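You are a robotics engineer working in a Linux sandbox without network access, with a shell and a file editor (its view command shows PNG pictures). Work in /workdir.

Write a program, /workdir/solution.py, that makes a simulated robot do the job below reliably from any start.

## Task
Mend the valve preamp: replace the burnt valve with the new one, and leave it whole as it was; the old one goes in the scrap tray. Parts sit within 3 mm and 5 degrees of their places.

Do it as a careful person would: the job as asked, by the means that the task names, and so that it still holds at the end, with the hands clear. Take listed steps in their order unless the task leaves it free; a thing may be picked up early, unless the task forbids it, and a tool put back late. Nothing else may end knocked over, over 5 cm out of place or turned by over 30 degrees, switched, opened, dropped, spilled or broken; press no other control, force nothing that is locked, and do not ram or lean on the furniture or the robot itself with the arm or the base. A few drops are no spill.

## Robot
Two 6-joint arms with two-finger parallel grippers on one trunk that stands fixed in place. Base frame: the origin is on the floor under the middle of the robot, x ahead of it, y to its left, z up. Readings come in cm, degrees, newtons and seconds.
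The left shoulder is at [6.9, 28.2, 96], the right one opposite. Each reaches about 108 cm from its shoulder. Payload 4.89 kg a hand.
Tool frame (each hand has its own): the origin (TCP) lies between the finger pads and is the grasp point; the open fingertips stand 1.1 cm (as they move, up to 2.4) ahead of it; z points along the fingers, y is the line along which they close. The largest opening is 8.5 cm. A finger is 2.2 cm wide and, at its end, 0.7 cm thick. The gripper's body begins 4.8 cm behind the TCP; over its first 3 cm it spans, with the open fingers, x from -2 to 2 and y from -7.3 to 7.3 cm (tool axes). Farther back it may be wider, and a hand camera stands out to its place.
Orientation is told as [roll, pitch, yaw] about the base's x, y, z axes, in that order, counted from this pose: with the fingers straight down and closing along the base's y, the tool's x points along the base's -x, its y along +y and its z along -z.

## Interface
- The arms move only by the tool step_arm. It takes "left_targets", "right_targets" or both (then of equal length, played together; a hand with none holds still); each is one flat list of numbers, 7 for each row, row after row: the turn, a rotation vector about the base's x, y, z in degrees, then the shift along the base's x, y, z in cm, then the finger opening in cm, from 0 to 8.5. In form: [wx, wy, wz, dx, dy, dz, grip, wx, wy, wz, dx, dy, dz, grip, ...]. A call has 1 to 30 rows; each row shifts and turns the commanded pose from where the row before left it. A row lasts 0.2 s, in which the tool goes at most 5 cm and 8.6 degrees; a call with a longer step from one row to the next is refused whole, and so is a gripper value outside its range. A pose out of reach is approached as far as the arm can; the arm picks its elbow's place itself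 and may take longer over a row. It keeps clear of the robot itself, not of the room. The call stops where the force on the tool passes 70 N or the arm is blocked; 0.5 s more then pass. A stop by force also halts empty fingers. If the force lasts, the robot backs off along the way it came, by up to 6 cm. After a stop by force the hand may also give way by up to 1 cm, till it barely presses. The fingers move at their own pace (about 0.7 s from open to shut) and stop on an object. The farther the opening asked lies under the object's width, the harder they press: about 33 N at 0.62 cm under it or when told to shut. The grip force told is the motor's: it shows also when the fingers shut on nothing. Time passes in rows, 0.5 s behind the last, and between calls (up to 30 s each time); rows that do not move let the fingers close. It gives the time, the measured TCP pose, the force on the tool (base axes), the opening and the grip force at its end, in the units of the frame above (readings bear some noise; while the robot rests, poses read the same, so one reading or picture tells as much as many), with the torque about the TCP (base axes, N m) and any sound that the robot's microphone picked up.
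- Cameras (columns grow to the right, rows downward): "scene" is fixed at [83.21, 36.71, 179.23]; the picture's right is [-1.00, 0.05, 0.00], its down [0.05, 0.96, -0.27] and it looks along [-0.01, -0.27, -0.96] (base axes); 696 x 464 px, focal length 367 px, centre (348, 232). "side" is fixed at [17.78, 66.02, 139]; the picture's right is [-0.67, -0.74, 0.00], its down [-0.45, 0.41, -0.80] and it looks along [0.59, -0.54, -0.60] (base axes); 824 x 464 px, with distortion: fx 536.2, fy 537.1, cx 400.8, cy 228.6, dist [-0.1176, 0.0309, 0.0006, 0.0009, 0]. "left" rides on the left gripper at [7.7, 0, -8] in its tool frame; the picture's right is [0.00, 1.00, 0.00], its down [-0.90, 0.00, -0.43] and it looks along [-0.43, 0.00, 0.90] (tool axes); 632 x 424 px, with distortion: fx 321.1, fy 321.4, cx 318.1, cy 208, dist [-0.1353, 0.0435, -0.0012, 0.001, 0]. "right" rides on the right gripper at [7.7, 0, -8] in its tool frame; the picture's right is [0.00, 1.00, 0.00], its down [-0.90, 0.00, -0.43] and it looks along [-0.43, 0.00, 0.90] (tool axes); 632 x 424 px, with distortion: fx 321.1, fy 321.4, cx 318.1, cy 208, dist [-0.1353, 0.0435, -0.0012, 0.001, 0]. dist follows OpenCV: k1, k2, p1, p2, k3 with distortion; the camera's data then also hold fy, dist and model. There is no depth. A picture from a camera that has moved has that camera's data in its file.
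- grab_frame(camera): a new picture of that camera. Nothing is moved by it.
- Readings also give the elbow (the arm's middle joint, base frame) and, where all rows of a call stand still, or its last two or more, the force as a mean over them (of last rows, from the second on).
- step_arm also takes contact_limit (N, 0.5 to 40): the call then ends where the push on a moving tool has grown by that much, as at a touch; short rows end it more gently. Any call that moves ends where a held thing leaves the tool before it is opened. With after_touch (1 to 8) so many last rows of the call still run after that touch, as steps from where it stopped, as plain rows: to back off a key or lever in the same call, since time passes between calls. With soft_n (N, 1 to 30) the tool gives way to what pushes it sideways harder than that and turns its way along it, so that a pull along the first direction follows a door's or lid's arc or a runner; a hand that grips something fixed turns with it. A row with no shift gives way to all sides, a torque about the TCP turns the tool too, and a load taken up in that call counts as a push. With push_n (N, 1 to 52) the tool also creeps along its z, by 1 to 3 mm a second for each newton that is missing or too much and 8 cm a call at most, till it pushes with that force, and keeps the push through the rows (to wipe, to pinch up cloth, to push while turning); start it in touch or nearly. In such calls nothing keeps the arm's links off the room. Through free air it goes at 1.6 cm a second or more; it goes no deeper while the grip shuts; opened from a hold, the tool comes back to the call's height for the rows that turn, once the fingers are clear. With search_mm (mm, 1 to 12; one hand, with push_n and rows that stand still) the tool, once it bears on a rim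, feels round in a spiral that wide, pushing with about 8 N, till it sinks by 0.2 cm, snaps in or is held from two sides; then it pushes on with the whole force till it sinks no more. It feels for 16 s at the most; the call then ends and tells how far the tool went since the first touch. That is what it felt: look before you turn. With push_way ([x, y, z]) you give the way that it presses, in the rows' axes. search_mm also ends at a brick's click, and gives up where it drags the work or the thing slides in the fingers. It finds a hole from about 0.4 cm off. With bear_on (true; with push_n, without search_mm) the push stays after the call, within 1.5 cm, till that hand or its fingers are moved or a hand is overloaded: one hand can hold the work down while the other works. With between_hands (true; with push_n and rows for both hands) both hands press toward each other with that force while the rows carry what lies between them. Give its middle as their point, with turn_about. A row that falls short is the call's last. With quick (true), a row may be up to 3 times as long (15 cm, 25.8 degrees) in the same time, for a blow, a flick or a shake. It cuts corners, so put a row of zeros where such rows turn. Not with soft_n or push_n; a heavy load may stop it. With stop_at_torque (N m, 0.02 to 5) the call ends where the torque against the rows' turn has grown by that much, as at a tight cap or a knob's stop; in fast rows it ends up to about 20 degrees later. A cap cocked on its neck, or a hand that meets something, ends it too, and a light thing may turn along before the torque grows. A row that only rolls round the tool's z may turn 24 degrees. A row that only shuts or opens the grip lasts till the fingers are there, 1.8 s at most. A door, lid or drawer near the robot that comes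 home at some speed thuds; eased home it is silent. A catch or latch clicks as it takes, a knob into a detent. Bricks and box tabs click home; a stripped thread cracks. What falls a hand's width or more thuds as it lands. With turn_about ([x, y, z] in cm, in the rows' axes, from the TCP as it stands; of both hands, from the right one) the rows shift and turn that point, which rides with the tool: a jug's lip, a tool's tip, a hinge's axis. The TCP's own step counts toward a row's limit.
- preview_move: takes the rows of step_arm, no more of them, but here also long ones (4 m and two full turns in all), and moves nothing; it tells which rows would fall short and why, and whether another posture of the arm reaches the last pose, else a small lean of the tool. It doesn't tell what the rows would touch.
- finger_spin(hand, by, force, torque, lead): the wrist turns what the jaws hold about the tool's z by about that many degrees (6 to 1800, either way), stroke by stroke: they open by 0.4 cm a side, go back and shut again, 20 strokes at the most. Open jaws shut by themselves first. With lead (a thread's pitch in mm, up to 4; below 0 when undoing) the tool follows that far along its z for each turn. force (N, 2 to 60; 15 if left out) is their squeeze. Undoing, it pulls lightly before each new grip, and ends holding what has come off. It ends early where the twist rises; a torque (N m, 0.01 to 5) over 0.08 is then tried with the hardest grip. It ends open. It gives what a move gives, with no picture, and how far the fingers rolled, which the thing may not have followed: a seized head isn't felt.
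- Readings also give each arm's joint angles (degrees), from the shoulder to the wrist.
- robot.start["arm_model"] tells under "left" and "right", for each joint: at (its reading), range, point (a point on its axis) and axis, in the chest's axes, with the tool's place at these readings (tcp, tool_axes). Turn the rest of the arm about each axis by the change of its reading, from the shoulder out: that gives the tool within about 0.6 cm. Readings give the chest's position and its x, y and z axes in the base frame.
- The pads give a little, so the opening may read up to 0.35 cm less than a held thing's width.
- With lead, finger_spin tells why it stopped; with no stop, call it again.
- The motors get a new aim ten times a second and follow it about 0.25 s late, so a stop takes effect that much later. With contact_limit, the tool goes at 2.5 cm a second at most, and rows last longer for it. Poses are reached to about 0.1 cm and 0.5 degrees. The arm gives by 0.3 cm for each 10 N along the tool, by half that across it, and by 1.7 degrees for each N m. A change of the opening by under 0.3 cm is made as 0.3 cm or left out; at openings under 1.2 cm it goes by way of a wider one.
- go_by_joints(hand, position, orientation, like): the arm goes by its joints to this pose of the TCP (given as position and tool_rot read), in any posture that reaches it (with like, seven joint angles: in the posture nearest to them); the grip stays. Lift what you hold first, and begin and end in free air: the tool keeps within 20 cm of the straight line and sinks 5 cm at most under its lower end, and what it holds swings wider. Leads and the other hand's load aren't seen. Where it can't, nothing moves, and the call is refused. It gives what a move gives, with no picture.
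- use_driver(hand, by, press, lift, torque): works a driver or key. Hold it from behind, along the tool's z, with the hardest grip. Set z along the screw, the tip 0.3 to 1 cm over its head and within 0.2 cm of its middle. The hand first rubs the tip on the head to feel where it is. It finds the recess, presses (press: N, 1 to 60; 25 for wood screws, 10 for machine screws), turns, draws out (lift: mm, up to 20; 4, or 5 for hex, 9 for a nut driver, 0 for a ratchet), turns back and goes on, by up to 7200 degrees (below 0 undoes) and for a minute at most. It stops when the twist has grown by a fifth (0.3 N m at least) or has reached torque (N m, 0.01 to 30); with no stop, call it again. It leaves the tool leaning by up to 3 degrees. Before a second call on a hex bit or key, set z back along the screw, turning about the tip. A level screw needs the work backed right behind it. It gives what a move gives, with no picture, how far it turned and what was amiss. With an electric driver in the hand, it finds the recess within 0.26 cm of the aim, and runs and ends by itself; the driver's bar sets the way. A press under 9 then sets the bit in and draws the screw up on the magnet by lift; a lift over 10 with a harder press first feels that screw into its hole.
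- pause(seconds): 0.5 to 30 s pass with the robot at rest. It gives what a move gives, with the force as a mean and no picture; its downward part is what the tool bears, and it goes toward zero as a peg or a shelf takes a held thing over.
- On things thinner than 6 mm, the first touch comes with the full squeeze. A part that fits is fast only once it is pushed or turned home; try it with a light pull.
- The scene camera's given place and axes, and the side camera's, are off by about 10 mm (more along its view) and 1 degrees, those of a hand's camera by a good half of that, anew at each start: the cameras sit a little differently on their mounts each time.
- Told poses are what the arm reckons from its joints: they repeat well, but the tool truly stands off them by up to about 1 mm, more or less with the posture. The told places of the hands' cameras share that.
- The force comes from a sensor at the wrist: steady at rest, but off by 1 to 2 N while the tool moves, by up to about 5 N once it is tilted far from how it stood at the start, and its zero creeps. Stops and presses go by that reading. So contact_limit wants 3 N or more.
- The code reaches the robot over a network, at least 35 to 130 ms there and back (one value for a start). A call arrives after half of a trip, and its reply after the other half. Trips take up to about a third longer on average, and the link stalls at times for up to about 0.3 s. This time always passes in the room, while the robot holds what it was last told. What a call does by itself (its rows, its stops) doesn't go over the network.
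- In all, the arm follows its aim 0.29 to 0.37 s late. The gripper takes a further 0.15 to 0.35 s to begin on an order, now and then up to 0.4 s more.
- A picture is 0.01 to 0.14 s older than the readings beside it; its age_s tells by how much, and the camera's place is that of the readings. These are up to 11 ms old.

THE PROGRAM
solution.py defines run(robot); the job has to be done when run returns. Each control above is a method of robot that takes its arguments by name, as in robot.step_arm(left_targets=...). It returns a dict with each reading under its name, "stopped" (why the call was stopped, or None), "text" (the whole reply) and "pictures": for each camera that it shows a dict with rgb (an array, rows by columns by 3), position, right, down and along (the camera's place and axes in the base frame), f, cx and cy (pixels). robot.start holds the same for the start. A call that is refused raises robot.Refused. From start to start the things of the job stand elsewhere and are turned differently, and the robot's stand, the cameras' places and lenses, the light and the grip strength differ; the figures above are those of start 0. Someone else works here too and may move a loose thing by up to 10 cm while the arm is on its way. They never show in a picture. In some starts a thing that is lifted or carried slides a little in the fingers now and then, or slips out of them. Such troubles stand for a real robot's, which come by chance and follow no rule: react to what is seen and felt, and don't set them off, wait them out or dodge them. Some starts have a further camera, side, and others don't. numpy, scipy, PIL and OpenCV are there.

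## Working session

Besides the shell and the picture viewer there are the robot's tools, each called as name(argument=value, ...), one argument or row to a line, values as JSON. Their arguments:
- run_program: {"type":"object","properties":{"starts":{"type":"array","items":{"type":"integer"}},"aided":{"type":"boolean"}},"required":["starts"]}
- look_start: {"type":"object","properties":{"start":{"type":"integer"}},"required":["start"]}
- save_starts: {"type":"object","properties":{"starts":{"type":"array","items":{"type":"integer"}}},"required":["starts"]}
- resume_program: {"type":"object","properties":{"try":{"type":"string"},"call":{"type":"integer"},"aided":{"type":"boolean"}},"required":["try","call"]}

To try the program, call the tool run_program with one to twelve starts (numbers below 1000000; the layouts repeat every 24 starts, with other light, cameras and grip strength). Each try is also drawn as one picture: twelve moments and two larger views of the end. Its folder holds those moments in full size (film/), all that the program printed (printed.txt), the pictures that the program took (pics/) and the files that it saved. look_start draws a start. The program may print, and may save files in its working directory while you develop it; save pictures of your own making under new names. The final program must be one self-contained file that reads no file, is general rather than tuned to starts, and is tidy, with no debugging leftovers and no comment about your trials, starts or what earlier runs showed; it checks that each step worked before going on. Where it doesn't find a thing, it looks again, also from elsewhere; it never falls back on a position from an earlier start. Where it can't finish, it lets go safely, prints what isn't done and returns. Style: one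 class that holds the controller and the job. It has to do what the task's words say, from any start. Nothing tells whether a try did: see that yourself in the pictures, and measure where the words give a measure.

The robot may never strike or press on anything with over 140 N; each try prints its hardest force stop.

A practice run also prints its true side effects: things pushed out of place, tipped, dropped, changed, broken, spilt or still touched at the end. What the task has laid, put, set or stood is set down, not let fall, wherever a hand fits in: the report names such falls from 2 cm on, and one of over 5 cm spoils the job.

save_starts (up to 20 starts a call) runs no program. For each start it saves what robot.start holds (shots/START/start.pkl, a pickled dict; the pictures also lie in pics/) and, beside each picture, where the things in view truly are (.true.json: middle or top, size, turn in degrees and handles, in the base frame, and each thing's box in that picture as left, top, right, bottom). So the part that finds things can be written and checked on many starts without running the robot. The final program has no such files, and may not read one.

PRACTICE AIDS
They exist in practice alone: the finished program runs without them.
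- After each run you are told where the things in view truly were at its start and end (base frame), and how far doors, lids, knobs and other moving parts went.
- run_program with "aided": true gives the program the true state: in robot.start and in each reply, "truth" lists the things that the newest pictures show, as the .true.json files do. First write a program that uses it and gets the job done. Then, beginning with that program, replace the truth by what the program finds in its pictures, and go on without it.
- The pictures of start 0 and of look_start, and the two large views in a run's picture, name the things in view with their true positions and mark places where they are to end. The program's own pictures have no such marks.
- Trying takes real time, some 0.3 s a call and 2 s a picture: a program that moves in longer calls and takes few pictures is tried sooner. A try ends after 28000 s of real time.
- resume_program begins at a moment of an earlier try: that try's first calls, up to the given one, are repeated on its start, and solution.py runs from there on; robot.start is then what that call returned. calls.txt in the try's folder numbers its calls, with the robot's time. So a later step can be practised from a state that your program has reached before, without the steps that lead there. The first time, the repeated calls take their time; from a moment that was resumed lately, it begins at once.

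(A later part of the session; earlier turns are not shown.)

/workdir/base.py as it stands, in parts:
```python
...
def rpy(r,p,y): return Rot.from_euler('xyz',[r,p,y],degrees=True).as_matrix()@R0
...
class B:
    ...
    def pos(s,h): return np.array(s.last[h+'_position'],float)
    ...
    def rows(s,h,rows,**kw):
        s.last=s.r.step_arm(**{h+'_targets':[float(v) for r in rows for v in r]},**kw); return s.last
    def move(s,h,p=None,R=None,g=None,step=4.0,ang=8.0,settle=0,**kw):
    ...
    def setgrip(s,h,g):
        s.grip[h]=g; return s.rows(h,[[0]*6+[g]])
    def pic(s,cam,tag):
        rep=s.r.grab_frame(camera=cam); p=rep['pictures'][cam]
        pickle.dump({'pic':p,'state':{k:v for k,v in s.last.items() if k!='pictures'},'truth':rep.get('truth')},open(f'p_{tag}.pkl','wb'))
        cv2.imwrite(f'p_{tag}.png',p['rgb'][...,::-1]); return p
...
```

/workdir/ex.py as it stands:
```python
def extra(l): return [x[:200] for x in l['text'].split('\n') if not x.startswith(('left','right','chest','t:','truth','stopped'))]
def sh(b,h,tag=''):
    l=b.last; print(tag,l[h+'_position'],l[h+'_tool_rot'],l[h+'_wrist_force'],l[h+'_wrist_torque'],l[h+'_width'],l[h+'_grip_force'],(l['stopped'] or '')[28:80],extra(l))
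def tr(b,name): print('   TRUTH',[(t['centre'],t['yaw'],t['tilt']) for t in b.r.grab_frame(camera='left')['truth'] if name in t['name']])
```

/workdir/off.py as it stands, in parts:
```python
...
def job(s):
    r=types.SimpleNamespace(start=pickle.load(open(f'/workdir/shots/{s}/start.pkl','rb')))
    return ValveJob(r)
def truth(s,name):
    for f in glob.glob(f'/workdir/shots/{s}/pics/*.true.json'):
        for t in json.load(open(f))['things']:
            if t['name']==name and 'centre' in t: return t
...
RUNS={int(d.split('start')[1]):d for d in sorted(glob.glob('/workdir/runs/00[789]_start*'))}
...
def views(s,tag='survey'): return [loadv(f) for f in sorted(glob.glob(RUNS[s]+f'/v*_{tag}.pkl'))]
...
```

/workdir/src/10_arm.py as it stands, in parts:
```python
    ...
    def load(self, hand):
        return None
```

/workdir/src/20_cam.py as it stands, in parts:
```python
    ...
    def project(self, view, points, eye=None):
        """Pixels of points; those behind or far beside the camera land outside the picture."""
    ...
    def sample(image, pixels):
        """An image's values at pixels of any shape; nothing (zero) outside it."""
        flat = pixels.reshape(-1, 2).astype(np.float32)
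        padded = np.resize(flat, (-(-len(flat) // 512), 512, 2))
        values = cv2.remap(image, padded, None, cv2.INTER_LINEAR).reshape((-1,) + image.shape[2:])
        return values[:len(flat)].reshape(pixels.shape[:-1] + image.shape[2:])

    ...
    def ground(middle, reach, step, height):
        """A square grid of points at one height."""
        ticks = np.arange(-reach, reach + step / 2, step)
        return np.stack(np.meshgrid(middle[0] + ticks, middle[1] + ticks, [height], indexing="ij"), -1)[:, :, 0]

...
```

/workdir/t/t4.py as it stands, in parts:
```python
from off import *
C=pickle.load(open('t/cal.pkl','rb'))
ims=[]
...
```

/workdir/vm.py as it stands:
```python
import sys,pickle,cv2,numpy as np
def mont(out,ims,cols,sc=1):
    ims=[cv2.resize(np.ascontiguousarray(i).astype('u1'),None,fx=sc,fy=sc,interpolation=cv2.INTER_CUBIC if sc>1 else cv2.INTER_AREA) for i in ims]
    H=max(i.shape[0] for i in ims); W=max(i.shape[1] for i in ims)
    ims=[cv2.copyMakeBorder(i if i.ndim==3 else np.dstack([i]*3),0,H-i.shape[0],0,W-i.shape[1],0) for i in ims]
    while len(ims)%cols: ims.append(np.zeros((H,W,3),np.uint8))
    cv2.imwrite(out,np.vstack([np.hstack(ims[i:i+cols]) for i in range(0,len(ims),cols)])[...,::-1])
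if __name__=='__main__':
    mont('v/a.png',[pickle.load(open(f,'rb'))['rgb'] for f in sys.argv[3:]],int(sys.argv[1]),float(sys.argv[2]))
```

```bash
cd /workdir && cut -c1-250 $(ls -d runs/* | tail -1)/printed.txt
```

```text
   TRUTH [([82.0, 9.1, 80.9], -90.0, 0)]
touch [82.01, 9.26, 81.28] [0.0, 0.0, -0.4] [0.5, -0.1, 1.2] [0.05, 0.02, 0.02] 2.07 32.8 ): the force on the tool changed by as much as was a []
   TRUTH [([82.0, 9.2, 79.1], -90.0, 0)]
    [82.02, 9.26, 81.27] [0.0, 0.0, -0.4] [-0.5, 0.1, 4.5] [0.05, 0.02, 0.02] 2.07 32.4  []
    [82.03, 9.25, 81.27] [0.0, 0.0, -0.4] [-1.0, 0.6, 8.0] [0.02, 0.09, 0.02] 2.07 32.8  []
    [82.04, 9.26, 81.26] [0.0, 0.0, -0.4] [-2.1, 0.8, 11.6] [0.1, 0.16, 0.02] 2.07 32.8  []
    [82.06, 9.26, 81.26] [0.0, 0.0, -0.4] [-3.2, 1.4, 15.0] [0.08, 0.18, 0.01] 2.07 32.6  []
    [82.06, 9.26, 81.25] [0.0, 0.0, -0.4] [-4.2, 1.7, 18.7] [0.1, 0.26, 0.02] 2.07 32.1  []
    [82.09, 9.25, 81.24] [0.0, -0.1, -0.4] [-5.1, 2.1, 22.3] [0.09, 0.24, 0.02] 2.07 32.4  []
    [82.05, 9.28, 81.13] [0.1, -0.3, -0.4] [-8.7, 5.0, 25.4] [0.12, 0.16, 0.03] 2.07 32.8  ['heard: snap']
    [82.05, 9.28, 81.13] [0.1, -0.2, -0.4] [-9.5, 5.3, 28.3] [0.13, 0.15, 0.02] 2.07 32.7  []
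    [82.06, 9.27, 81.11] [0.1, -0.2, -0.4] [-9.7, 5.7, 31.6] [0.13, 0.27, 0.02] 2.07 32.2  []
    [82.08, 9.27, 81.02] [0.1, -0.3, -0.4] [-9.2, 5.6, 31.5] [0.13, 0.22, 0.02] 2.07 32.6  []
   TRUTH [([82.0, 9.2, 79.0], -91.0, 0)]
    [82.08, 9.28, 81.01] [0.0, -0.2, -0.4] [-7.9, 3.2, 29.4] [0.12, 0.22, 0.0] 2.07 32.5  []
    [82.09, 9.28, 81.01] [0.0, -0.2, -0.4] [-6.4, 2.9, 25.9] [0.08, 0.23, 0.01] 2.07 32.5  []
    [82.09, 9.28, 81.01] [0.0, -0.2, -0.4] [-6.1, 2.2, 22.4] [0.12, 0.16, 0.0] 2.07 32.3  []
    [82.08, 9.28, 81.01] [0.1, -0.3, -0.4] [-2.3, 2.5, 18.4] [0.1, 0.13, 0.03] 2.07 32.2  []
    [82.09, 9.28, 81.01] [0.0, -0.2, -0.4] [-3.9, 1.6, 14.9] [0.1, 0.1, -0.02] 2.07 32.9  []
    [82.08, 9.28, 81.01] [0.0, -0.2, -0.4] [-0.1, 1.7, 10.9] [0.09, 0.07, -0.01] 2.07 32.7  []
    [82.09, 9.28, 81.01] [0.0, -0.2, -0.4] [-1.7, 1.0, 7.8] [0.06, 0.02, 0.0] 2.07 32.3  []
    [82.08, 9.28, 81.01] [0.0, -0.2, -0.4] [1.9, 0.8, 3.6] [0.1, 0.0, 0.0] 2.07 32.5  []
    [82.09, 9.28, 81.01] [0.0, -0.1, -0.4] [0.6, 0.1, 0.5] [0.06, -0.02, 0.0] 2.07 32.2  []
    [82.08, 9.28, 81.01] [0.0, -0.2, -0.4] [3.7, 0.5, -3.7] [0.04, -0.11, 0.01] 2.07 32.4  []
    [82.08, 9.26, 81.46] [-0.1, 0.0, -0.4] [1.4, 0.5, 0.1] [0.03, -0.03, 0.01] 2.07 32.8  ['heard: pop']
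    [82.06, 9.23, 81.69] [-0.1, 0.0, -0.4] [0.2, 0.0, -0.1] [0.02, 0.02, 0.01] 2.07 32.9  []
    [82.04, 9.23, 81.9] [-0.1, 0.0, -0.4] [0.1, 0.3, 0.1] [-0.04, 0.01, 0.01] 2.07 32.2  []
    [82.04, 9.22, 82.1] [-0.1, 0.0, -0.4] [0.6, 0.1, -0.2] [-0.01, 0.06, 0.0] 2.07 32.9  []
   TRUTH [([82.0, 9.1, 80.1], -91.0, 0)]
```

```bash
cd /workdir && cat > e5.py <<'E'
def press(b,h,n,dz=-.2):
    for i in range(n):
        b.rows(h,[[0,0,0,0,0,dz,b.grip[h]]]); sh(b,h,'   ')
        if 'heard' in b.last['text']: break
def run(robot):
    b=B(robot); h='left'; g=b.grip[h]=0
    R=rpy(0,0,67)
    b.move(h,[82,9.2,83],R); b.move(h,[82,9.2,83],R);
    b.move(h,[82,9.2,80.5],R,step=.25,contact_limit=3); sh(b,h,f'touch'); tr(b,'burnt')
    b.setgrip(h,3.6); b.move(h,[82,9.2,86],R); tr(b,'burnt'); b.setgrip(h,0); sh(b,h,'closed'); b.pic(h,'a')
    b.move(h,[82,9.2,83],R,step=.25,contact_limit=3); sh(b,h,f'touch top')
    press(b,h,12); tr(b,'burnt')
    b.move(h,[82,9.2,88],R); tr(b,'burnt')
    R=rpy(0,0,0)
    b.move(h,[83,-.6,88],R,g=4.5); b.move(h,[83,-.6,77.2],R,contact_limit=5); b.setgrip(h,0); sh(b,h,'shield'); tr(b,'shield')
    b.move(h,[83,-.6,90],R); b.move(h,[82,9.2,90],R); b.move(h,[82,9.2,89],R); tr(b,'shield')
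    b.move(h,[82,9.2,81.5],R,step=.4,contact_limit=3); sh(b,h,'touch'); tr(b,'shield')
    press(b,h,12); tr(b,'shield')
    b.move(h,b.pos(h)+[0,0,.01],R); b.setgrip(h,4.2); b.move(h,[82,9.2,92],R); tr(b,'shield')
    R=rpy(0,0,-90)
    b.move(h,[72,14,92],R,g=8.5); b.move(h,[72,14,77.2],R,contact_limit=5); b.setgrip(h,0); sh(b,h,'cage'); tr(b,'cage')
    b.move(h,[72,14,91.5],R); b.move(h,[82,14,91.5],R); b.move(h,[82,14,90.5],R); tr(b,'cage')
    b.move(h,[82,14,81.5],R,step=.4,contact_limit=3); sh(b,h,'touch'); tr(b,'cage')
    press(b,h,12); tr(b,'cage')
    b.setgrip(h,8.5); b.move(h,[82,14,92],R); tr(b,'cage')
E
cat base.py ex.py e5.py > solution.py
```

```text
(no output)
```

resume_program(
  try="005_start22",
  call=65,
  aided=true,
)

```text
start 22: the program ran to its end; ended at 161 s after 70 calls; force stops 0; side effects: none; picture: runs/012_start22/film.png
truly, at the start (base frame, cm): clear valve middle [82.0, 18.8, 79.0], turned -90.0 degrees; clear valve middle [82.0, 14.0, 79.0], turned -90.0 degrees; new valve middle [86.1, -7.7, 72.0], turned 178.0 degrees; valve shield middle [82.0, 18.8, 79.1], turned -90.0 degrees; valve shield middle [82.0, 14.0, 79.1], turned -90.0 degrees; valve shield middle [82.0, 9.2, 79.1], turned -90.0 degrees; valve cage middle [82.0, 14.0, 79.7], turned -90.0 degrees; burnt valve middle [82.0, 9.2, 79.0], turned -90.0 degrees; scrap tray top [77.0, -7.5, 71.4], turned -90.0 degrees; leaflet middle [81.3, 48.6, 80.4], turned -70.0 degrees
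truly, at the end (base frame, cm): clear valve middle [82.0, 18.8, 79.0], turned -90.0 degrees; clear valve middle [82.0, 14.0, 79.0], turned -90.0 degrees; new valve middle [86.1, -7.7, 72.0], turned 178.0 degrees; valve shield middle [82.0, 18.8, 79.1], turned -90.0 degrees; valve shield middle [82.0, 14.0, 79.1], turned -90.0 degrees; valve shield middle [82.0, 9.2, 79.1], turned -89.0 degrees; valve cage middle [82.0, 14.0, 79.7], turned -90.0 degrees; burnt valve middle [82.0, 9.2, 79.0], turned -23.0 degrees; scrap tray top [77.0, -7.5, 71.4], turned -90.0 degrees; valve preamp middle [85.0, 14.0, 75.9], turned -90.0 degrees; valve holder middle [90.0, -5.2, 71.7], turned -74.0 degrees; plain spare plug middle [102.9, 10.8, 71.4], turned -82.0 degrees; scrap tray middle [77.0, -7.5, 72.3], turned -90.0 degrees; plain spare plug middle [101.2, 25.1, 71.4], turned -87.0 degrees; banded spare plug middle [105.4, 17.9, 71.4], turned -78.0 degrees; test button middle [103.2, -1.5, 74.6], slid to -0.0 (shut 0.0, open 0.2)
truly, parts that move: test button slides from 0 (shut) to 2 (open) mm: -0 at the start, -0 to -0 on the way, -0 at the end
.2] [0.12, 0.03, 0.04] 2.89 32.8  []
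    [82.0, 9.18, 82.9] [0.2, 0.0, 0.1] [-3.0, 0.2, 11.6] [0.12, 0.06, 0.04] 2.89 33.1  []
    [82.0, 9.16, 82.89] [0.3, -0.1, 0.1] [-3.5, 0.7, 14.9] [0.14, 0.11, 0.05] 2.89 33.0  []
    [82.04, 9.17, 82.84] [0.4, -0.2, 0.1] [-3.4, 0.7, 17.9] [0.24, 0.08, 0.06] 2.89 32.3  []
    [82.01, 9.18, 82.72] [0.2, -0.3, 0.1] [-2.9, -0.6, 18.2] [0.17, 0.1, 0.03] 2.89 32.6  []
    [82.05, 9.15, 82.47] [0.4, -0.2, 0.1] [-3.5, 0.7, 18.4] [0.24, 0.11, 0.02] 2.89 32.3  []
    [82.03, 9.17, 82.32] [0.2, -0.2, 0.1] [-3.4, -0.7, 18.9] [0.22, 0.1, 0.01] 2.89 32.4  []
    [82.14, 9.25, 81.24] [0.2, 0.0, 0.1] [5.2, 1.2, 4.6] [0.07, 0.08, 0.0] 2.89 33.0  ['heard: snap']
   TRUTH [([82.0, 18.8, 79.1], -90.0, 0), ([82.0, 14.0, 79.1], -90.0, 0), ([82.0, 9.2, 79.1], -89.0, 0)]
   TRUTH [([82.0, 18.8, 79.1], -90.0, 0), ([82.0, 14.0, 79.1], -90.0, 0), ([82.0, 9.2, 79.1], -89.0, 0)]
cage [72.04, 13.96, 77.2] [0.1, -0.1, -89.9] [0.1, -0.1, 0.6] [0.09, -0.01, 0.07] 5.22 32.5  []
   TRUTH [([72.0, 14.0, 74.9], -90.0, 0)]
   TRUTH [([82.0, 14.0, 88.2], -90.0, 0)]
touch [82.06, 13.96, 83.1] [0.3, 0.2, -90.4] [0.3, 0.1, -1.2] [0.0, 0.03, 0.01] 5.22 32.2 ): the force on the tool changed by as much as was a []
   TRUTH [([82.1, 14.0, 80.8], -91.0, 0)]
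    [82.04, 13.94, 83.05] [0.1, 0.1, -90.3] [-0.2, -0.7, 1.8] [0.02, 0.13, 0.1] 5.22 32.5  []
    [81.99, 13.94, 82.62] [0.1, 0.2, -90.0] [-1.0, -0.9, -1.0] [0.04, 0.11, 0.21] 5.22 31.5  []
    [81.98, 13.93, 82.53] [0.1, 0.1, -90.1] [0.0, -0.6, 0.1] [0.02, 0.12, 0.21] 5.22 33.3  []
    [82.02, 13.94, 82.29] [0.0, 0.2, -90.1] [-2.3, -1.0, -0.1] [-0.04, 0.16, 0.23] 5.22 32.4  []
    [81.97, 13.95, 82.11] [0.2, -0.1, -90.1] [-0.1, -0.3, 0.2] [-0.02, 0.04, 0.01] 5.22 32.2  []
    [81.98, 13.95, 82.1] [0.2, -0.1, -90.1] [-0.4, 0.3, 4.0] [-0.05, 0.09, 0.03] 5.22 31.8  []
    [81.99, 13.95, 82.1] [0.1, -0.1, -90.0] [-1.4, 0.5, 7.6] [-0.04, 0.13, 0.03] 5.22 32.4  []
    [82.0, 13.95, 82.09] [0.1, -0.1, -90.0] [-2.5, 0.5, 11.5] [0.01, 0.16, 0.08] 5.22 32.8  []
    [82.01, 13.94, 82.09] [0.1, -0.1, -89.9] [-3.4, 0.8, 15.1] [0.01, 0.24, 0.1] 5.22 31.7  []
    [82.02, 13.94, 82.08] [0.1, -0.1, -89.8] [-4.5, 1.1, 18.4] [0.02, 0.27, 0.16] 5.22 32.4  []
    [82.03, 13.95, 82.1] [0.2, -0.1, -89.8] [-4.4, -0.6, 22.2] [0.0, 0.26, 0.17] 5.22 32.5  []
    [82.03, 13.94, 82.09] [0.3, 0.0, -89.8] [-4.5, -1.1, 23.5] [0.09, 0.27, 0.16] 5.22 33.0  []
   TRUTH [([82.0, 14.0, 79.8], -90.0, 0)]
   TRUTH [([82.0, 14.0, 79.7], -90.0, 0)]
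```

```bash
cd /workdir && cut -c1-200 $(ls -d runs/* | tail -1)/printed.txt
```

```text
touch [82.03, 9.25, 81.3] [0.3, -0.3, 67.2] [0.1, 0.6, 1.4] [0.08, 0.01, 0.01] 2.07 32.5 ): the force on the tool changed by as much as was a []
   TRUTH [([82.0, 9.1, 79.1], -23.0, 0)]
   TRUTH [([82.0, 9.2, 79.1], -23.0, 0)]
closed [82.03, 9.18, 85.96] [-0.3, 0.1, 67.2] [0.6, 0.1, -0.5] [0.01, 0.07, -0.01] 0.0 26.5  []
touch top [82.05, 9.17, 84.46] [-0.3, 0.1, 67.2] [0.3, -0.2, 1.5] [0.04, 0.03, 0.02] 0.0 26.1 : the force on the tool changed by as much as was as []
    [82.07, 9.16, 84.44] [-0.3, 0.0, 67.2] [0.0, 0.0, 3.8] [0.05, 0.03, 0.01] 0.0 26.1  []
    [82.12, 9.16, 84.42] [-0.4, 0.0, 67.2] [-0.3, -0.1, 7.5] [0.06, 0.03, 0.02] 0.0 23.2  []
    [82.12, 9.17, 84.41] [-0.6, 0.0, 67.2] [0.0, 0.3, 10.7] [0.0, 0.07, 0.02] 0.0 23.6  []
    [82.11, 9.18, 84.4] [-0.6, 0.0, 67.2] [0.1, 0.4, 12.7] [-0.02, 0.07, 0.03] 0.0 22.8  []
    [82.11, 9.19, 84.4] [-0.7, 0.0, 67.2] [0.0, 0.3, 16.1] [-0.03, 0.04, 0.02] 0.0 23.1  []
    [82.16, 9.18, 84.38] [-0.8, 0.0, 67.2] [0.2, 0.2, 19.4] [-0.01, 0.03, 0.02] 0.0 22.8  []
    [82.15, 9.2, 84.28] [-0.7, 0.0, 67.2] [-1.5, 0.6, 21.5] [0.06, 0.14, 0.02] 0.0 22.4  ['heard: snap']
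   TRUTH [([82.0, 9.2, 79.0], -23.0, 1)]
   TRUTH [([82.0, 9.2, 79.0], -23.0, 0)]
shield [83.03, -0.58, 77.25] [-0.1, 0.1, 0.1] [0.0, 0.0, 0.2] [0.0, -0.02, 0.02] 2.89 32.6  []
   TRUTH [([82.0, 18.8, 79.1], -90.0, 0), ([82.0, 14.0, 79.1], -90.0, 0), ([83.0, -0.7, 74.3], -90.0, 0)]
   TRUTH [([82.0, 18.8, 79.1], -90.0, 0), ([82.0, 14.0, 79.1], -90.0, 0), ([81.9, 9.1, 86.1], -91.0, 0)]
touch [82.01, 9.21, 82.91] [-0.1, 0.1, 0.1] [-0.3, -0.1, 1.4] [0.02, 0.0, 0.03] 2.89 33.1 ): the force on the tool changed by as much as was a []
   TRUTH [([82.0, 18.8, 79.1], -90.0, 0), ([82.0, 14.0, 79.1], -90.0, 0), ([82.0, 9.1, 80.0], -90.0, 0)]
    [82.01, 9.21, 82.91] [0.0, 0.1, 0.1] [-1.2, 0.3, 4.4] [0.04, 0.0, 0.03] 2.89 32.8  []
    [82.01, 9.21, 82.91] [0.1, 0.1, 0.1] [-2.1, 0.3, 8.2] [0.12, 0.03, 0.04] 2.89 32.8  []
    [82.0, 9.18, 82.9] [0.2, 0.0, 0.1] [-3.0, 0.2, 11.6] [0.12, 0.06, 0.04] 2.89 33.1  []
    [82.0, 9.16, 82.89] [0.3, -0.1, 0.1] [-3.5, 0.7, 14.9] [0.14, 0.11, 0.05] 2.89 33.0  []
    [82.04, 9.17, 82.84] [0.4, -0.2, 0.1] [-3.4, 0.7, 17.9] [0.24, 0.08, 0.06] 2.89 32.3  []
    [82.01, 9.18, 82.72] [0.2, -0.3, 0.1] [-2.9, -0.6, 18.2] [0.17, 0.1, 0.03] 2.89 32.6  []
    [82.05, 9.15, 82.47] [0.4, -0.2, 0.1] [-3.5, 0.7, 18.4] [0.24, 0.11, 0.02] 2.89 32.3  []
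    [82.03, 9.17, 82.32] [0.2, -0.2, 0.1] [-3.4, -0.7, 18.9] [0.22, 0.1, 0.01] 2.89 32.4  []
    [82.14, 9.25, 81.24] [0.2, 0.0, 0.1] [5.2, 1.2, 4.6] [0.07, 0.08, 0.0] 2.89 33.0  ['heard: snap']
   TRUTH [([82.0, 18.8, 79.1], -90.0, 0), ([82.0, 14.0, 79.1], -90.0, 0), ([82.0, 9.2, 79.1], -89.0, 0)]
   TRUTH [([82.0, 18.8, 79.1], -90.0, 0), ([82.0, 14.0, 79.1], -90.0, 0), ([82.0, 9.2, 79.1], -89.0, 0)]
cage [72.04, 13.96, 77.2] [0.1, -0.1, -89.9] [0.1, -0.1, 0.6] [0.09, -0.01, 0.07] 5.22 32.5  []
   TRUTH [([72.0, 14.0, 74.9], -90.0, 0)]
   TRUTH [([82.0, 14.0, 88.2], -90.0, 0)]
touch [82.06, 13.96, 83.1] [0.3, 0.2, -90.4] [0.3, 0.1, -1.2] [0.0, 0.03, 0.01] 5.22 32.2 ): the force on the tool changed by as much as was a []
   TRUTH [([82.1, 14.0, 80.8], -91.0, 0)]
    [82.04, 13.94, 83.05] [0.1, 0.1, -90.3] [-0.2, -0.7, 1.8] [0.02, 0.13, 0.1] 5.22 32.5  []
    [81.99, 13.94, 82.62] [0.1, 0.2, -90.0] [-1.0, -0.9, -1.0] [0.04, 0.11, 0.21] 5.22 31.5  []
    [81.98, 13.93, 82.53] [0.1, 0.1, -90.1] [0.0, -0.6, 0.1] [0.02, 0.12, 0.21] 5.22 33.3  []
    [82.02, 13.94, 82.29] [0.0, 0.2, -90.1] [-2.3, -1.0, -0.1] [-0.04, 0.16, 0.23] 5.22 32.4  []
    [81.97, 13.95, 82.11] [0.2, -0.1, -90.1] [-0.1, -0.3, 0.2] [-0.02, 0.04, 0.01] 5.22 32.2  []
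    [81.98, 13.95, 82.1] [0.2, -0.1, -90.1] [-0.4, 0.3, 4.0] [-0.05, 0.09, 0.03] 5.22 31.8  []
    [81.99, 13.95, 82.1] [0.1, -0.1, -90.0] [-1.4, 0.5, 7.6] [-0.04, 0.13, 0.03] 5.22 32.4  []
    [82.0, 13.95, 82.09] [0.1, -0.1, -90.0] [-2.5, 0.5, 11.5] [0.01, 0.16, 0.08] 5.22 32.8  []
    [82.01, 13.94, 82.09] [0.1, -0.1, -89.9] [-3.4, 0.8, 15.1] [0.01, 0.24, 0.1] 5.22 31.7  []
    [82.02, 13.94, 82.08] [0.1, -0.1, -89.8] [-4.5, 1.1, 18.4] [0.02, 0.27, 0.16] 5.22 32.4  []
    [82.03, 13.95, 82.1] [0.2, -0.1, -89.8] [-4.4, -0.6, 22.2] [0.0, 0.26, 0.17] 5.22 32.5  []
    [82.03, 13.94, 82.09] [0.3, 0.0, -89.8] [-4.5, -1.1, 23.5] [0.09, 0.27, 0.16] 5.22 33.0  []
   TRUTH [([82.0, 14.0, 79.8], -90.0, 0)]
   TRUTH [([82.0, 14.0, 79.7], -90.0, 0)]
```

```bash
cd /workdir
cat > t/t5.py <<'E'
from off import *
C=pickle.load(open('t/cal.pkl','rb'))
ims=[]
for s in sorted(RUNS,key=lambda s:s%24):
    if s in (36,39): continue
    j=job(s); T,j.mount=C[s]
    v=views(s,'valve')[0]
    c=np.array(truth(s%24,'new valve')['centre']) if s!=32 else np.array([83.1,-21.3,72])
    g=j.ground(c,7,.055,72.05)
    im=j.sample(v.rgb,j.project(v,g))[::-1,::-1].astype('u1').copy()
    cv2.putText(im,str(s%24),(3,14),0,.5,(0,255,0),1)
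    ims.append(im)
mont('v/a.png',ims,6)
E
./py t/t5.py
```

```text
(no output)
```

View /workdir/v/a.png

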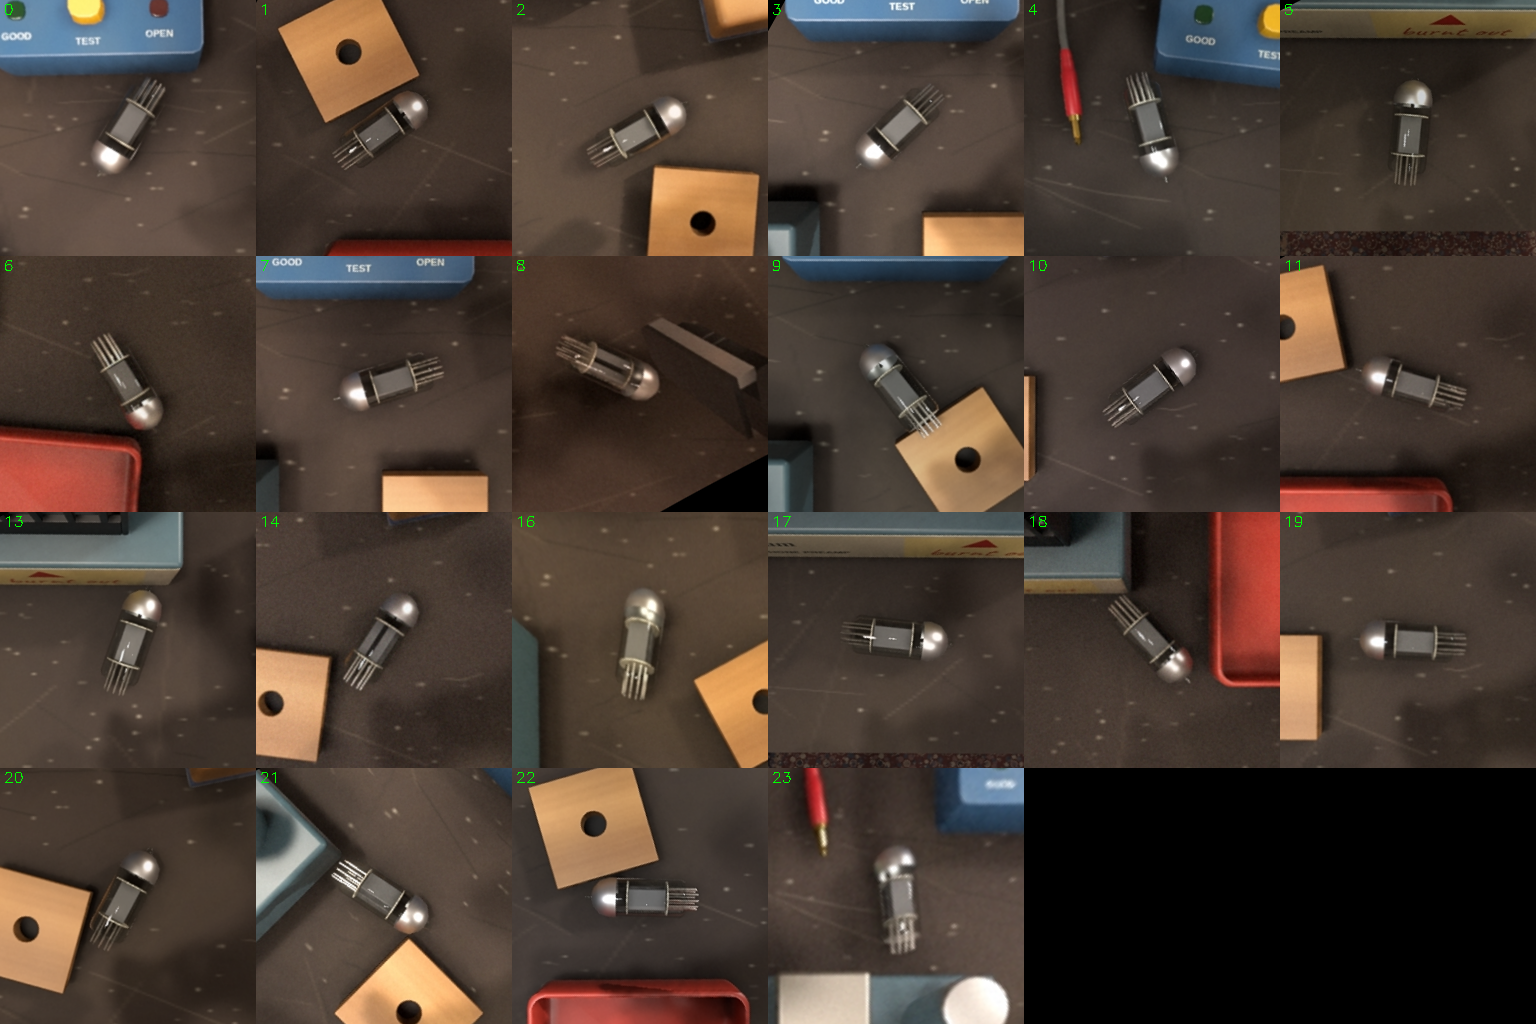

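```bash
cd /workdir && cat > e6.py <<'E'
def run(robot):
    b=B(robot); h='left'
    cg=[t for t in robot.start['truth'] if t['name']=='valve cage'][0]; c=np.array(cg['centre'])
    def things(): return b.r.grab_frame(camera=h)['truth']
    def log(name,tag):
        T=[t for t in things() if t['name']==name and 'centre' in t]
        p=b.pos(h); t=min(T,key=lambda t:np.linalg.norm(t['centre']-p)) if T else None
        print(f'{name[-6:]:7s}{tag:6s} t={b.last["t"]:6.1f} w={b.last[h+"_width"]} g={b.last[h+"_grip_force"]}',t and ((np.array(t['centre'])-p).round(1).tolist(),t['yaw'],t['tilt']),(b.last['stopped'] or '')[:90],extra(b.last))
        return b.last[h+'_width']>1
    def carry(name,p,R,op,q,dz):
        b.move(h,[*p[:2],96],R,g=op); b.move(h,p+[0,0,5],R); b.move(h,p,R,contact_limit=8); b.setgrip(h,0)
        log(name,'grip')
        for tag,w in (('up2',p+[0,0,2]),('up9',p+[0,0,9.5]),('side',[*q,p[2]+9.5]),('down',[*q,p[2]+dz+2.5])):
            b.move(h,w,R)
            if not log(name,tag): b.pic('scene','lost_'+name[-4:]); return False
        b.move(h,[*q,p[2]+dz-1],R,contact_limit=3); log(name,'set'); b.setgrip(h,op); b.move(h,[*q,96],R); return True
    s=c+[0,-4.8,0]
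    carry('valve cage',np.array([*c[:2],82]),rpy(0,0,-90),8.5,c[:2]+[-10,7],-4.8) and \
    carry('valve shield',np.array([*s[:2],82]),rpy(0,0,0),4.2,s[:2]+[-10,-3],-4.8) and \
    carry('burnt valve',np.array([*s[:2],81.2]),rpy(0,0,0),3.6,s[:2]+[-5,-16.7],-4.6)
E
cat base.py ex.py e6.py > solution.py
```

```text
(no output)
```

run_program(
  starts=[0,2,3,7,14,23,24,26,27,31,38,47],
  aided=true,
)

```text
start 0: the program ran to its end; ended at 55 s after 51 calls; force stops 0; side effects: none; picture: runs/013_start0/film.png
truly, at the start (base frame, cm): clear valve middle [82.0, 18.8, 79.0], turned -90.0 degrees; clear valve middle [82.0, 14.0, 79.0], turned -90.0 degrees; new valve middle [100.3, -3.2, 72.0], turned 148.0 degrees; valve shield middle [82.0, 18.8, 79.1], turned -90.0 degrees; valve shield middle [82.0, 14.0, 79.1], turned -90.0 degrees; valve shield middle [82.0, 9.2, 79.1], turned -90.0 degrees; valve cage middle [82.0, 14.0, 79.7], turned -90.0 degrees; burnt valve middle [82.0, 9.2, 79.0], turned -90.0 degrees; scrap tray top [77.0, -7.5, 71.4], turned -90.0 degrees; leaflet middle [81.4, 48.9, 80.4], turned -70.0 degrees; valve preamp middle [85.0, 14.0, 75.9], turned -90.0 degrees; scrap tray middle [77.0, -7.5, 72.3], turned -90.0 degrees
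truly, at the end (base frame, cm): clear valve middle [82.0, 18.8, 79.0], turned -90.0 degrees; new valve middle [100.3, -3.2, 72.0], turned 148.0 degrees; valve shield middle [82.0, 18.8, 79.1], turned -90.0 degrees; valve shield middle [82.0, 14.0, 79.1], turned -90.0 degrees; valve shield middle [72.0, 6.2, 74.3], turned -90.0 degrees; valve cage middle [72.0, 20.9, 74.9], turned -90.0 degrees; burnt valve middle [77.0, -7.4, 74.4], turned -90.0 degrees; scrap tray top [77.0, -7.5, 71.4], turned -90.0 degrees; scrap tray middle [77.0, -7.5, 72.3], turned -90.0 degrees; valve holder middle [88.5, -5.5, 71.7], turned -90.0 degrees; valve preamp middle [85.0, 14.0, 75.9], turned -90.0 degrees; felt cleaning block middle [101.0, -15.0, 72.6], turned -78.0 degrees; test button middle [105.8, -1.6, 74.6], slid to -0.0 (shut 0.0, open 0.2); cord tester middle [107.6, -1.6, 72.6], turned -89.0 degrees; plain spare plug middle [102.9, 10.8, 71.4], turned -82.0 degrees
truly, parts that move: test button slides from 0 (shut) to 2 (open) mm: -0 at the start, -0 to -0 on the way, -0 at the end
e cage grip   t=   9.1 w=5.21 g=32.9 ([0.0, 0.0, -2.3], -90.0, 0)  []
e cage up2    t=  10.0 w=5.21 g=33.1 ([0.0, -0.0, -2.3], -89.0, 1)  ['heard: pop']
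e cage up9    t=  11.1 w=5.21 g=32.2 ([0.0, 0.0, -2.3], -90.0, 0)  []
e cage side   t=  12.6 w=5.21 g=32.2 ([0.0, -0.0, -2.3], -90.0, 0)  []
e cage down   t=  13.9 w=5.21 g=32.7 ([0.0, -0.1, -2.4], -90.0, 0)  []
e cage set    t=  16.0 w=5.21 g=32.4 ([0.0, -0.1, -2.2], -90.0, 0) stopped in row 1 (left hand): the force on the tool changed by as much as was asked; the c []
shield grip   t=  27.9 w=2.88 g=32.5 ([-0.0, 0.0, -2.8], -90.0, 0)  []
shield up2    t=  28.9 w=2.88 g=32.6 ([-0.0, 0.0, -2.8], -90.0, 0)  ['heard: pop']
shield up9    t=  30.0 w=2.88 g=32.7 ([0.0, 0.0, -2.7], -90.0, 0)  []
shield side   t=  31.3 w=2.88 g=33.1 ([-0.1, -0.0, -2.8], -90.0, 0)  []
shield down   t=  32.6 w=2.88 g=33.3 ([-0.1, 0.0, -2.8], -90.0, 0)  []
shield set    t=  34.7 w=2.88 g=33.1 ([0.0, 0.0, -2.8], -90.0, 0) stopped in row 1 (left hand): the force on the tool changed by as much as was asked; the c []
 valve grip   t=  44.7 w=2.08 g=32.8 ([-0.0, 0.0, -2.2], -90.0, 0)  []
 valve up2    t=  45.6 w=2.08 g=32.3 ([-0.0, 0.1, -2.2], -90.0, 0)  ['heard: pop']
 valve up9    t=  46.8 w=2.08 g=32.3 ([-0.0, 0.0, -2.2], -90.0, 0)  []
 valve side   t=  48.5 w=2.08 g=32.5 ([-0.0, 0.0, -2.1], -90.0, 0)  []
 valve down   t=  49.8 w=2.08 g=33.2 ([-0.0, 0.1, -2.2], -90.0, 0)  []
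 valve set    t=  51.9 w=2.08 g=32.9 ([-0.0, 0.1, -2.2], -90.0, 0) stopped in row 1 (left hand): the force on the tool changed by as much as was asked; the c []

start 2: the program ran to its end; ended at 59 s after 51 calls; force stops 0; side effects: none; picture: runs/013_start2/film.png
truly, at the start (base frame, cm): clear valve middle [82.0, 13.8, 79.0], turned -90.0 degrees; clear valve middle [82.0, 9.0, 79.0], turned -90.0 degrees; new valve middle [93.2, -13.2, 72.0], turned -61.0 degrees; valve shield middle [82.0, 13.8, 79.1], turned -90.0 degrees; valve shield middle [82.0, 9.0, 79.1], turned -90.0 degrees; valve shield middle [82.0, 4.2, 79.1], turned -90.0 degrees; valve cage middle [82.0, 9.0, 79.7], turned -90.0 degrees; burnt valve middle [82.0, 4.2, 79.0], turned -90.0 degrees; scrap tray top [77.0, -12.5, 71.4], turned -90.0 degrees; scrap tray middle [77.0, -12.5, 72.3], turned -90.0 degrees
truly, at the end (base frame, cm): new valve middle [93.2, -13.2, 72.0], turned -61.0 degrees; valve shield middle [82.0, 13.8, 79.1], turned -90.0 degrees; valve shield middle [82.0, 9.0, 79.1], turned -90.0 degrees; valve shield middle [72.0, 1.2, 74.3], turned -90.0 degrees; valve cage middle [72.0, 15.9, 74.9], turned -90.0 degrees; burnt valve middle [77.0, -12.4, 74.4], turned -103.0 degrees; scrap tray top [77.0, -12.5, 71.4], turned -90.0 degrees; scrap tray middle [77.0, -12.5, 72.3], turned -90.0 degrees; valve holder middle [88.2, -16.5, 71.7], turned -95.0 degrees; valve preamp middle [85.0, 9.0, 75.9], turned -90.0 degrees; felt cleaning block middle [101.0, -20.0, 72.6], turned -78.0 degrees; test button middle [103.2, -6.5, 74.6], slid to -0.0 (shut 0.0, open 0.2); cord tester middle [105.0, -6.5, 72.6], turned -90.0 degrees; plain spare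 plug middle [102.9, 5.8, 71.4], turned -82.0 degrees; banded spare plug middle [105.4, 12.9, 71.4], turned -78.0 degrees
truly, parts that move: test button slides from 0 (shut) to 2 (open) mm: -0 at the start, -0 to -0 on the way, -0 at the end
e cage grip   t=   9.9 w=5.21 g=27.5 ([0.0, -0.0, -2.2], -90.0, 0)  []
e cage up2    t=  11.8 w=5.21 g=27.9 ([-0.0, -0.1, -2.3], -90.0, 0)  ['heard: pop']
e cage up9    t=  13.1 w=5.21 g=27.8 ([-0.0, -0.1, -2.2], -90.0, 0)  []
e cage side   t=  15.6 w=5.21 g=27.6 ([0.0, -0.0, -2.2], -91.0, 0)  []
e cage down   t=  17.1 w=5.21 g=27.7 ([0.0, -0.1, -2.3], -90.0, 0)  []
e cage set    t=  19.2 w=5.21 g=27.3 ([0.0, 0.0, -2.2], -90.0, 0) stopped in row 1 (left hand): the force on the tool changed by as much as was asked; the c []
shield grip   t=  31.1 w=2.88 g=27.4 ([0.0, 0.0, -2.9], -90.0, 0)  []
shield up2    t=  32.1 w=2.88 g=28.0 ([0.0, 0.0, -2.8], -90.0, 0)  ['heard: pop']
shield up9    t=  33.4 w=2.88 g=27.7 ([0.0, -0.0, -2.9], -90.0, 0)  []
shield side   t=  34.8 w=2.88 g=28.0 ([0.1, 0.0, -2.9], -90.0, 0)  []
shield down   t=  36.3 w=2.88 g=27.6 ([-0.0, 0.1, -2.8], -90.0, 0)  []
shield set    t=  38.5 w=2.88 g=28.0 ([0.0, -0.0, -2.9], -90.0, 1) stopped in row 1 (left hand): the force on the tool changed by as much as was asked; the c []
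 valve grip   t=  48.5 w=2.07 g=27.8 ([-0.0, 0.0, -2.2], -90.0, 0)  []
 valve up2    t=  49.5 w=2.07 g=27.9 ([0.0, -0.0, -2.1], -90.0, 1)  ['heard: pop']
 valve up9    t=  50.7 w=2.07 g=27.6 ([-0.0, -0.0, -2.1], -90.0, 0)  []
 valve side   t=  52.5 w=2.07 g=27.4 ([0.0, -0.0, -2.1], -103.0, 0)  []
 valve down   t=  54.0 w=2.07 g=27.1 ([0.0, 0.1, -2.1], -103.0, 1)  []
 valve set    t=  56.1 w=2.07 g=27.8 ([0.0, 0.0, -2.0], -103.0, 0) stopped in row 1 (left hand): the force on the tool changed by as much as was asked; the c []

start 3: the program ran to its end; ended at 14 s after 12 calls; force stops 0; side effects: none; picture: runs/013_start3/film.png
truly, at the start (base frame, cm): clear valve middle [82.0, 13.8, 79.0], turned -90.0 degrees; clear valve middle [82.0, 9.0, 79.0], turned -90.0 degrees; new valve middle [96.0, -6.3, 72.0], turned 134.0 degrees; valve shield middle [82.0, 13.8, 79.1], turned -90.0 degrees; valve shield middle [82.0, 9.0, 79.1], turned -90.0 degrees; valve shield middle [82.0, 4.2, 79.1], turned -90.0 degrees; valve cage middle [82.0, 9.0, 79.7], turned -90.0 degrees; burnt valve middle [82.0, 4.2, 79.0], turned -90.0 degrees; scrap tray top [77.0, -12.5, 71.4], turned -90.0 degrees; scrap tray middle [77.0, -12.5, 72.3], turned -90.0 degrees
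truly, at the end (base frame, cm): clear valve middle [82.0, 13.8, 79.0], turned -90.0 degrees; clear valve middle [82.0, 9.0, 79.0], turned -90.0 degrees; new valve middle [96.0, -6.3, 72.0], turned 134.0 degrees; valve shield middle [82.0, 13.8, 79.1], turned -90.0 degrees; valve shield middle [82.0, 9.0, 79.1], turned -90.0 degrees; valve shield middle [82.0, 4.2, 79.1], turned -90.0 degrees; valve cage middle [82.0, 9.0, 79.8], turned -90.0 degrees; burnt valve middle [82.0, 4.2, 79.0], turned -90.0 degrees; scrap tray top [77.0, -12.5, 71.4], turned -90.0 degrees; valve preamp middle [85.0, 9.0, 75.9], turned -90.0 degrees; scrap tray middle [77.0, -12.5, 72.3], turned -90.0 degrees; leaflet middle [82.1, 46.8, 80.4], turned -67.0 degrees; plain spare plug middle [101.2, 20.1, 71.4], turned -87.0 degrees; valve holder middle [88.5, -10.5, 71.7], turned -90.0 degrees; plain spare plug middle [102.9, 5.8, 71.4], turned -82.0 degrees; plain spare plug middle [100.7, 32.3, 71.4], turned -96.0 degrees
truly, parts that move: test button slides from 0 (shut) to 2 (open) mm: -0 at the start, -0 to -0 on the way, -0 at the end
e cage grip   t=   9.7 w=5.2 g=36.0 ([0.0, 0.0, -2.3], -90.0, 0)  []
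e cage up2    t=  10.7 w=5.2 g=35.1 ([0.0, 0.0, -2.3], -90.0, 1)  ['heard: pop']
e cage up9    t=  12.0 w=4.0 g=1.5 ([-0.0, 0.0, -11.8], -90.0, 0) stopped in row 2 (left hand): the held thing left the tool; the commanded pose is now the  []
e cage side   t=  13.7 w=0.0 g=18.8 ([10.0, -7.0, -11.7], -90.0, 0)  []

start 7: the program ran to its end; ended at 59 s after 51 calls; force stops 0; side effects: none; picture: runs/013_start7/film.png
truly, at the start (base frame, cm): clear valve middle [77.0, 13.8, 79.0], turned -90.0 degrees; clear valve middle [77.0, 9.0, 79.0], turned -90.0 degrees; new valve middle [91.2, -8.0, 72.0], turned 107.0 degrees; valve shield middle [77.0, 13.8, 79.1], turned -90.0 degrees; valve shield middle [77.0, 9.0, 79.1], turned -90.0 degrees; valve shield middle [77.0, 4.2, 79.1], turned -90.0 degrees; valve cage middle [77.0, 9.0, 79.7], turned -90.0 degrees; burnt valve middle [77.0, 4.2, 79.0], turned -90.0 degrees; scrap tray top [72.0, -12.5, 71.4], turned -90.0 degrees; scrap tray middle [72.0, -12.5, 72.3], turned -90.0 degrees; valve holder middle [83.5, -10.5, 71.7], turned -90.0 degrees; leaflet middle [76.8, 45.0, 80.4], turned -70.0 degrees; valve preamp middle [80.0, 9.0, 75.9], turned -90.0 degrees
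truly, at the end (base frame, cm): clear valve middle [77.0, 13.8, 79.0], turned -90.0 degrees; clear valve middle [77.0, 9.0, 79.0], turned -90.0 degrees; new valve middle [91.2, -8.0, 72.0], turned 107.0 degrees; valve shield middle [77.0, 13.8, 79.1], turned -90.0 degrees; valve shield middle [77.0, 9.0, 79.1], turned -90.0 degrees; valve shield middle [66.9, 1.2, 74.3], turned -90.0 degrees; valve cage middle [67.0, 16.0, 74.9], turned -90.0 degrees; burnt valve middle [72.0, -12.5, 74.4], turned -90.0 degrees; scrap tray top [72.0, -12.5, 71.4], turned -90.0 degrees; scrap tray middle [72.0, -12.5, 72.3], turned -90.0 degrees; valve holder middle [83.5, -10.5, 71.7], turned -90.0 degrees; valve preamp middle [80.0, 9.0, 75.9], turned -90.0 degrees; test button middle [98.2, -6.5, 74.6], slid to -0.0 (shut 0.0, open 0.2); felt cleaning block middle [96.0, -20.0, 72.6], turned -78.0 degrees; cord tester middle [100.0, -6.5, 72.6], turned -90.0 degrees; plain spare plug middle [97.9, 5.8, 71.4], turned -82.0 degrees
truly, parts that move: test button slides from 0 (shut) to 2 (open) mm: -0 at the start, -0 to -0 on the way, -0 at the end
e cage grip   t=   9.5 w=5.2 g=38.0 ([0.0, -0.0, -2.3], -90.0, 0)  []
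e cage up2    t=  10.5 w=5.2 g=37.9 ([-0.0, -0.1, -2.3], -90.0, 0)  ['heard: pop']
e cage up9    t=  11.8 w=5.2 g=37.6 ([-0.0, -0.1, -2.2], -90.0, 0)  []
e cage side   t=  13.4 w=5.2 g=37.9 ([0.0, -0.0, -2.3], -90.0, 0)  []
e cage down   t=  14.8 w=5.2 g=37.6 ([0.0, -0.0, -2.3], -90.0, 1)  []
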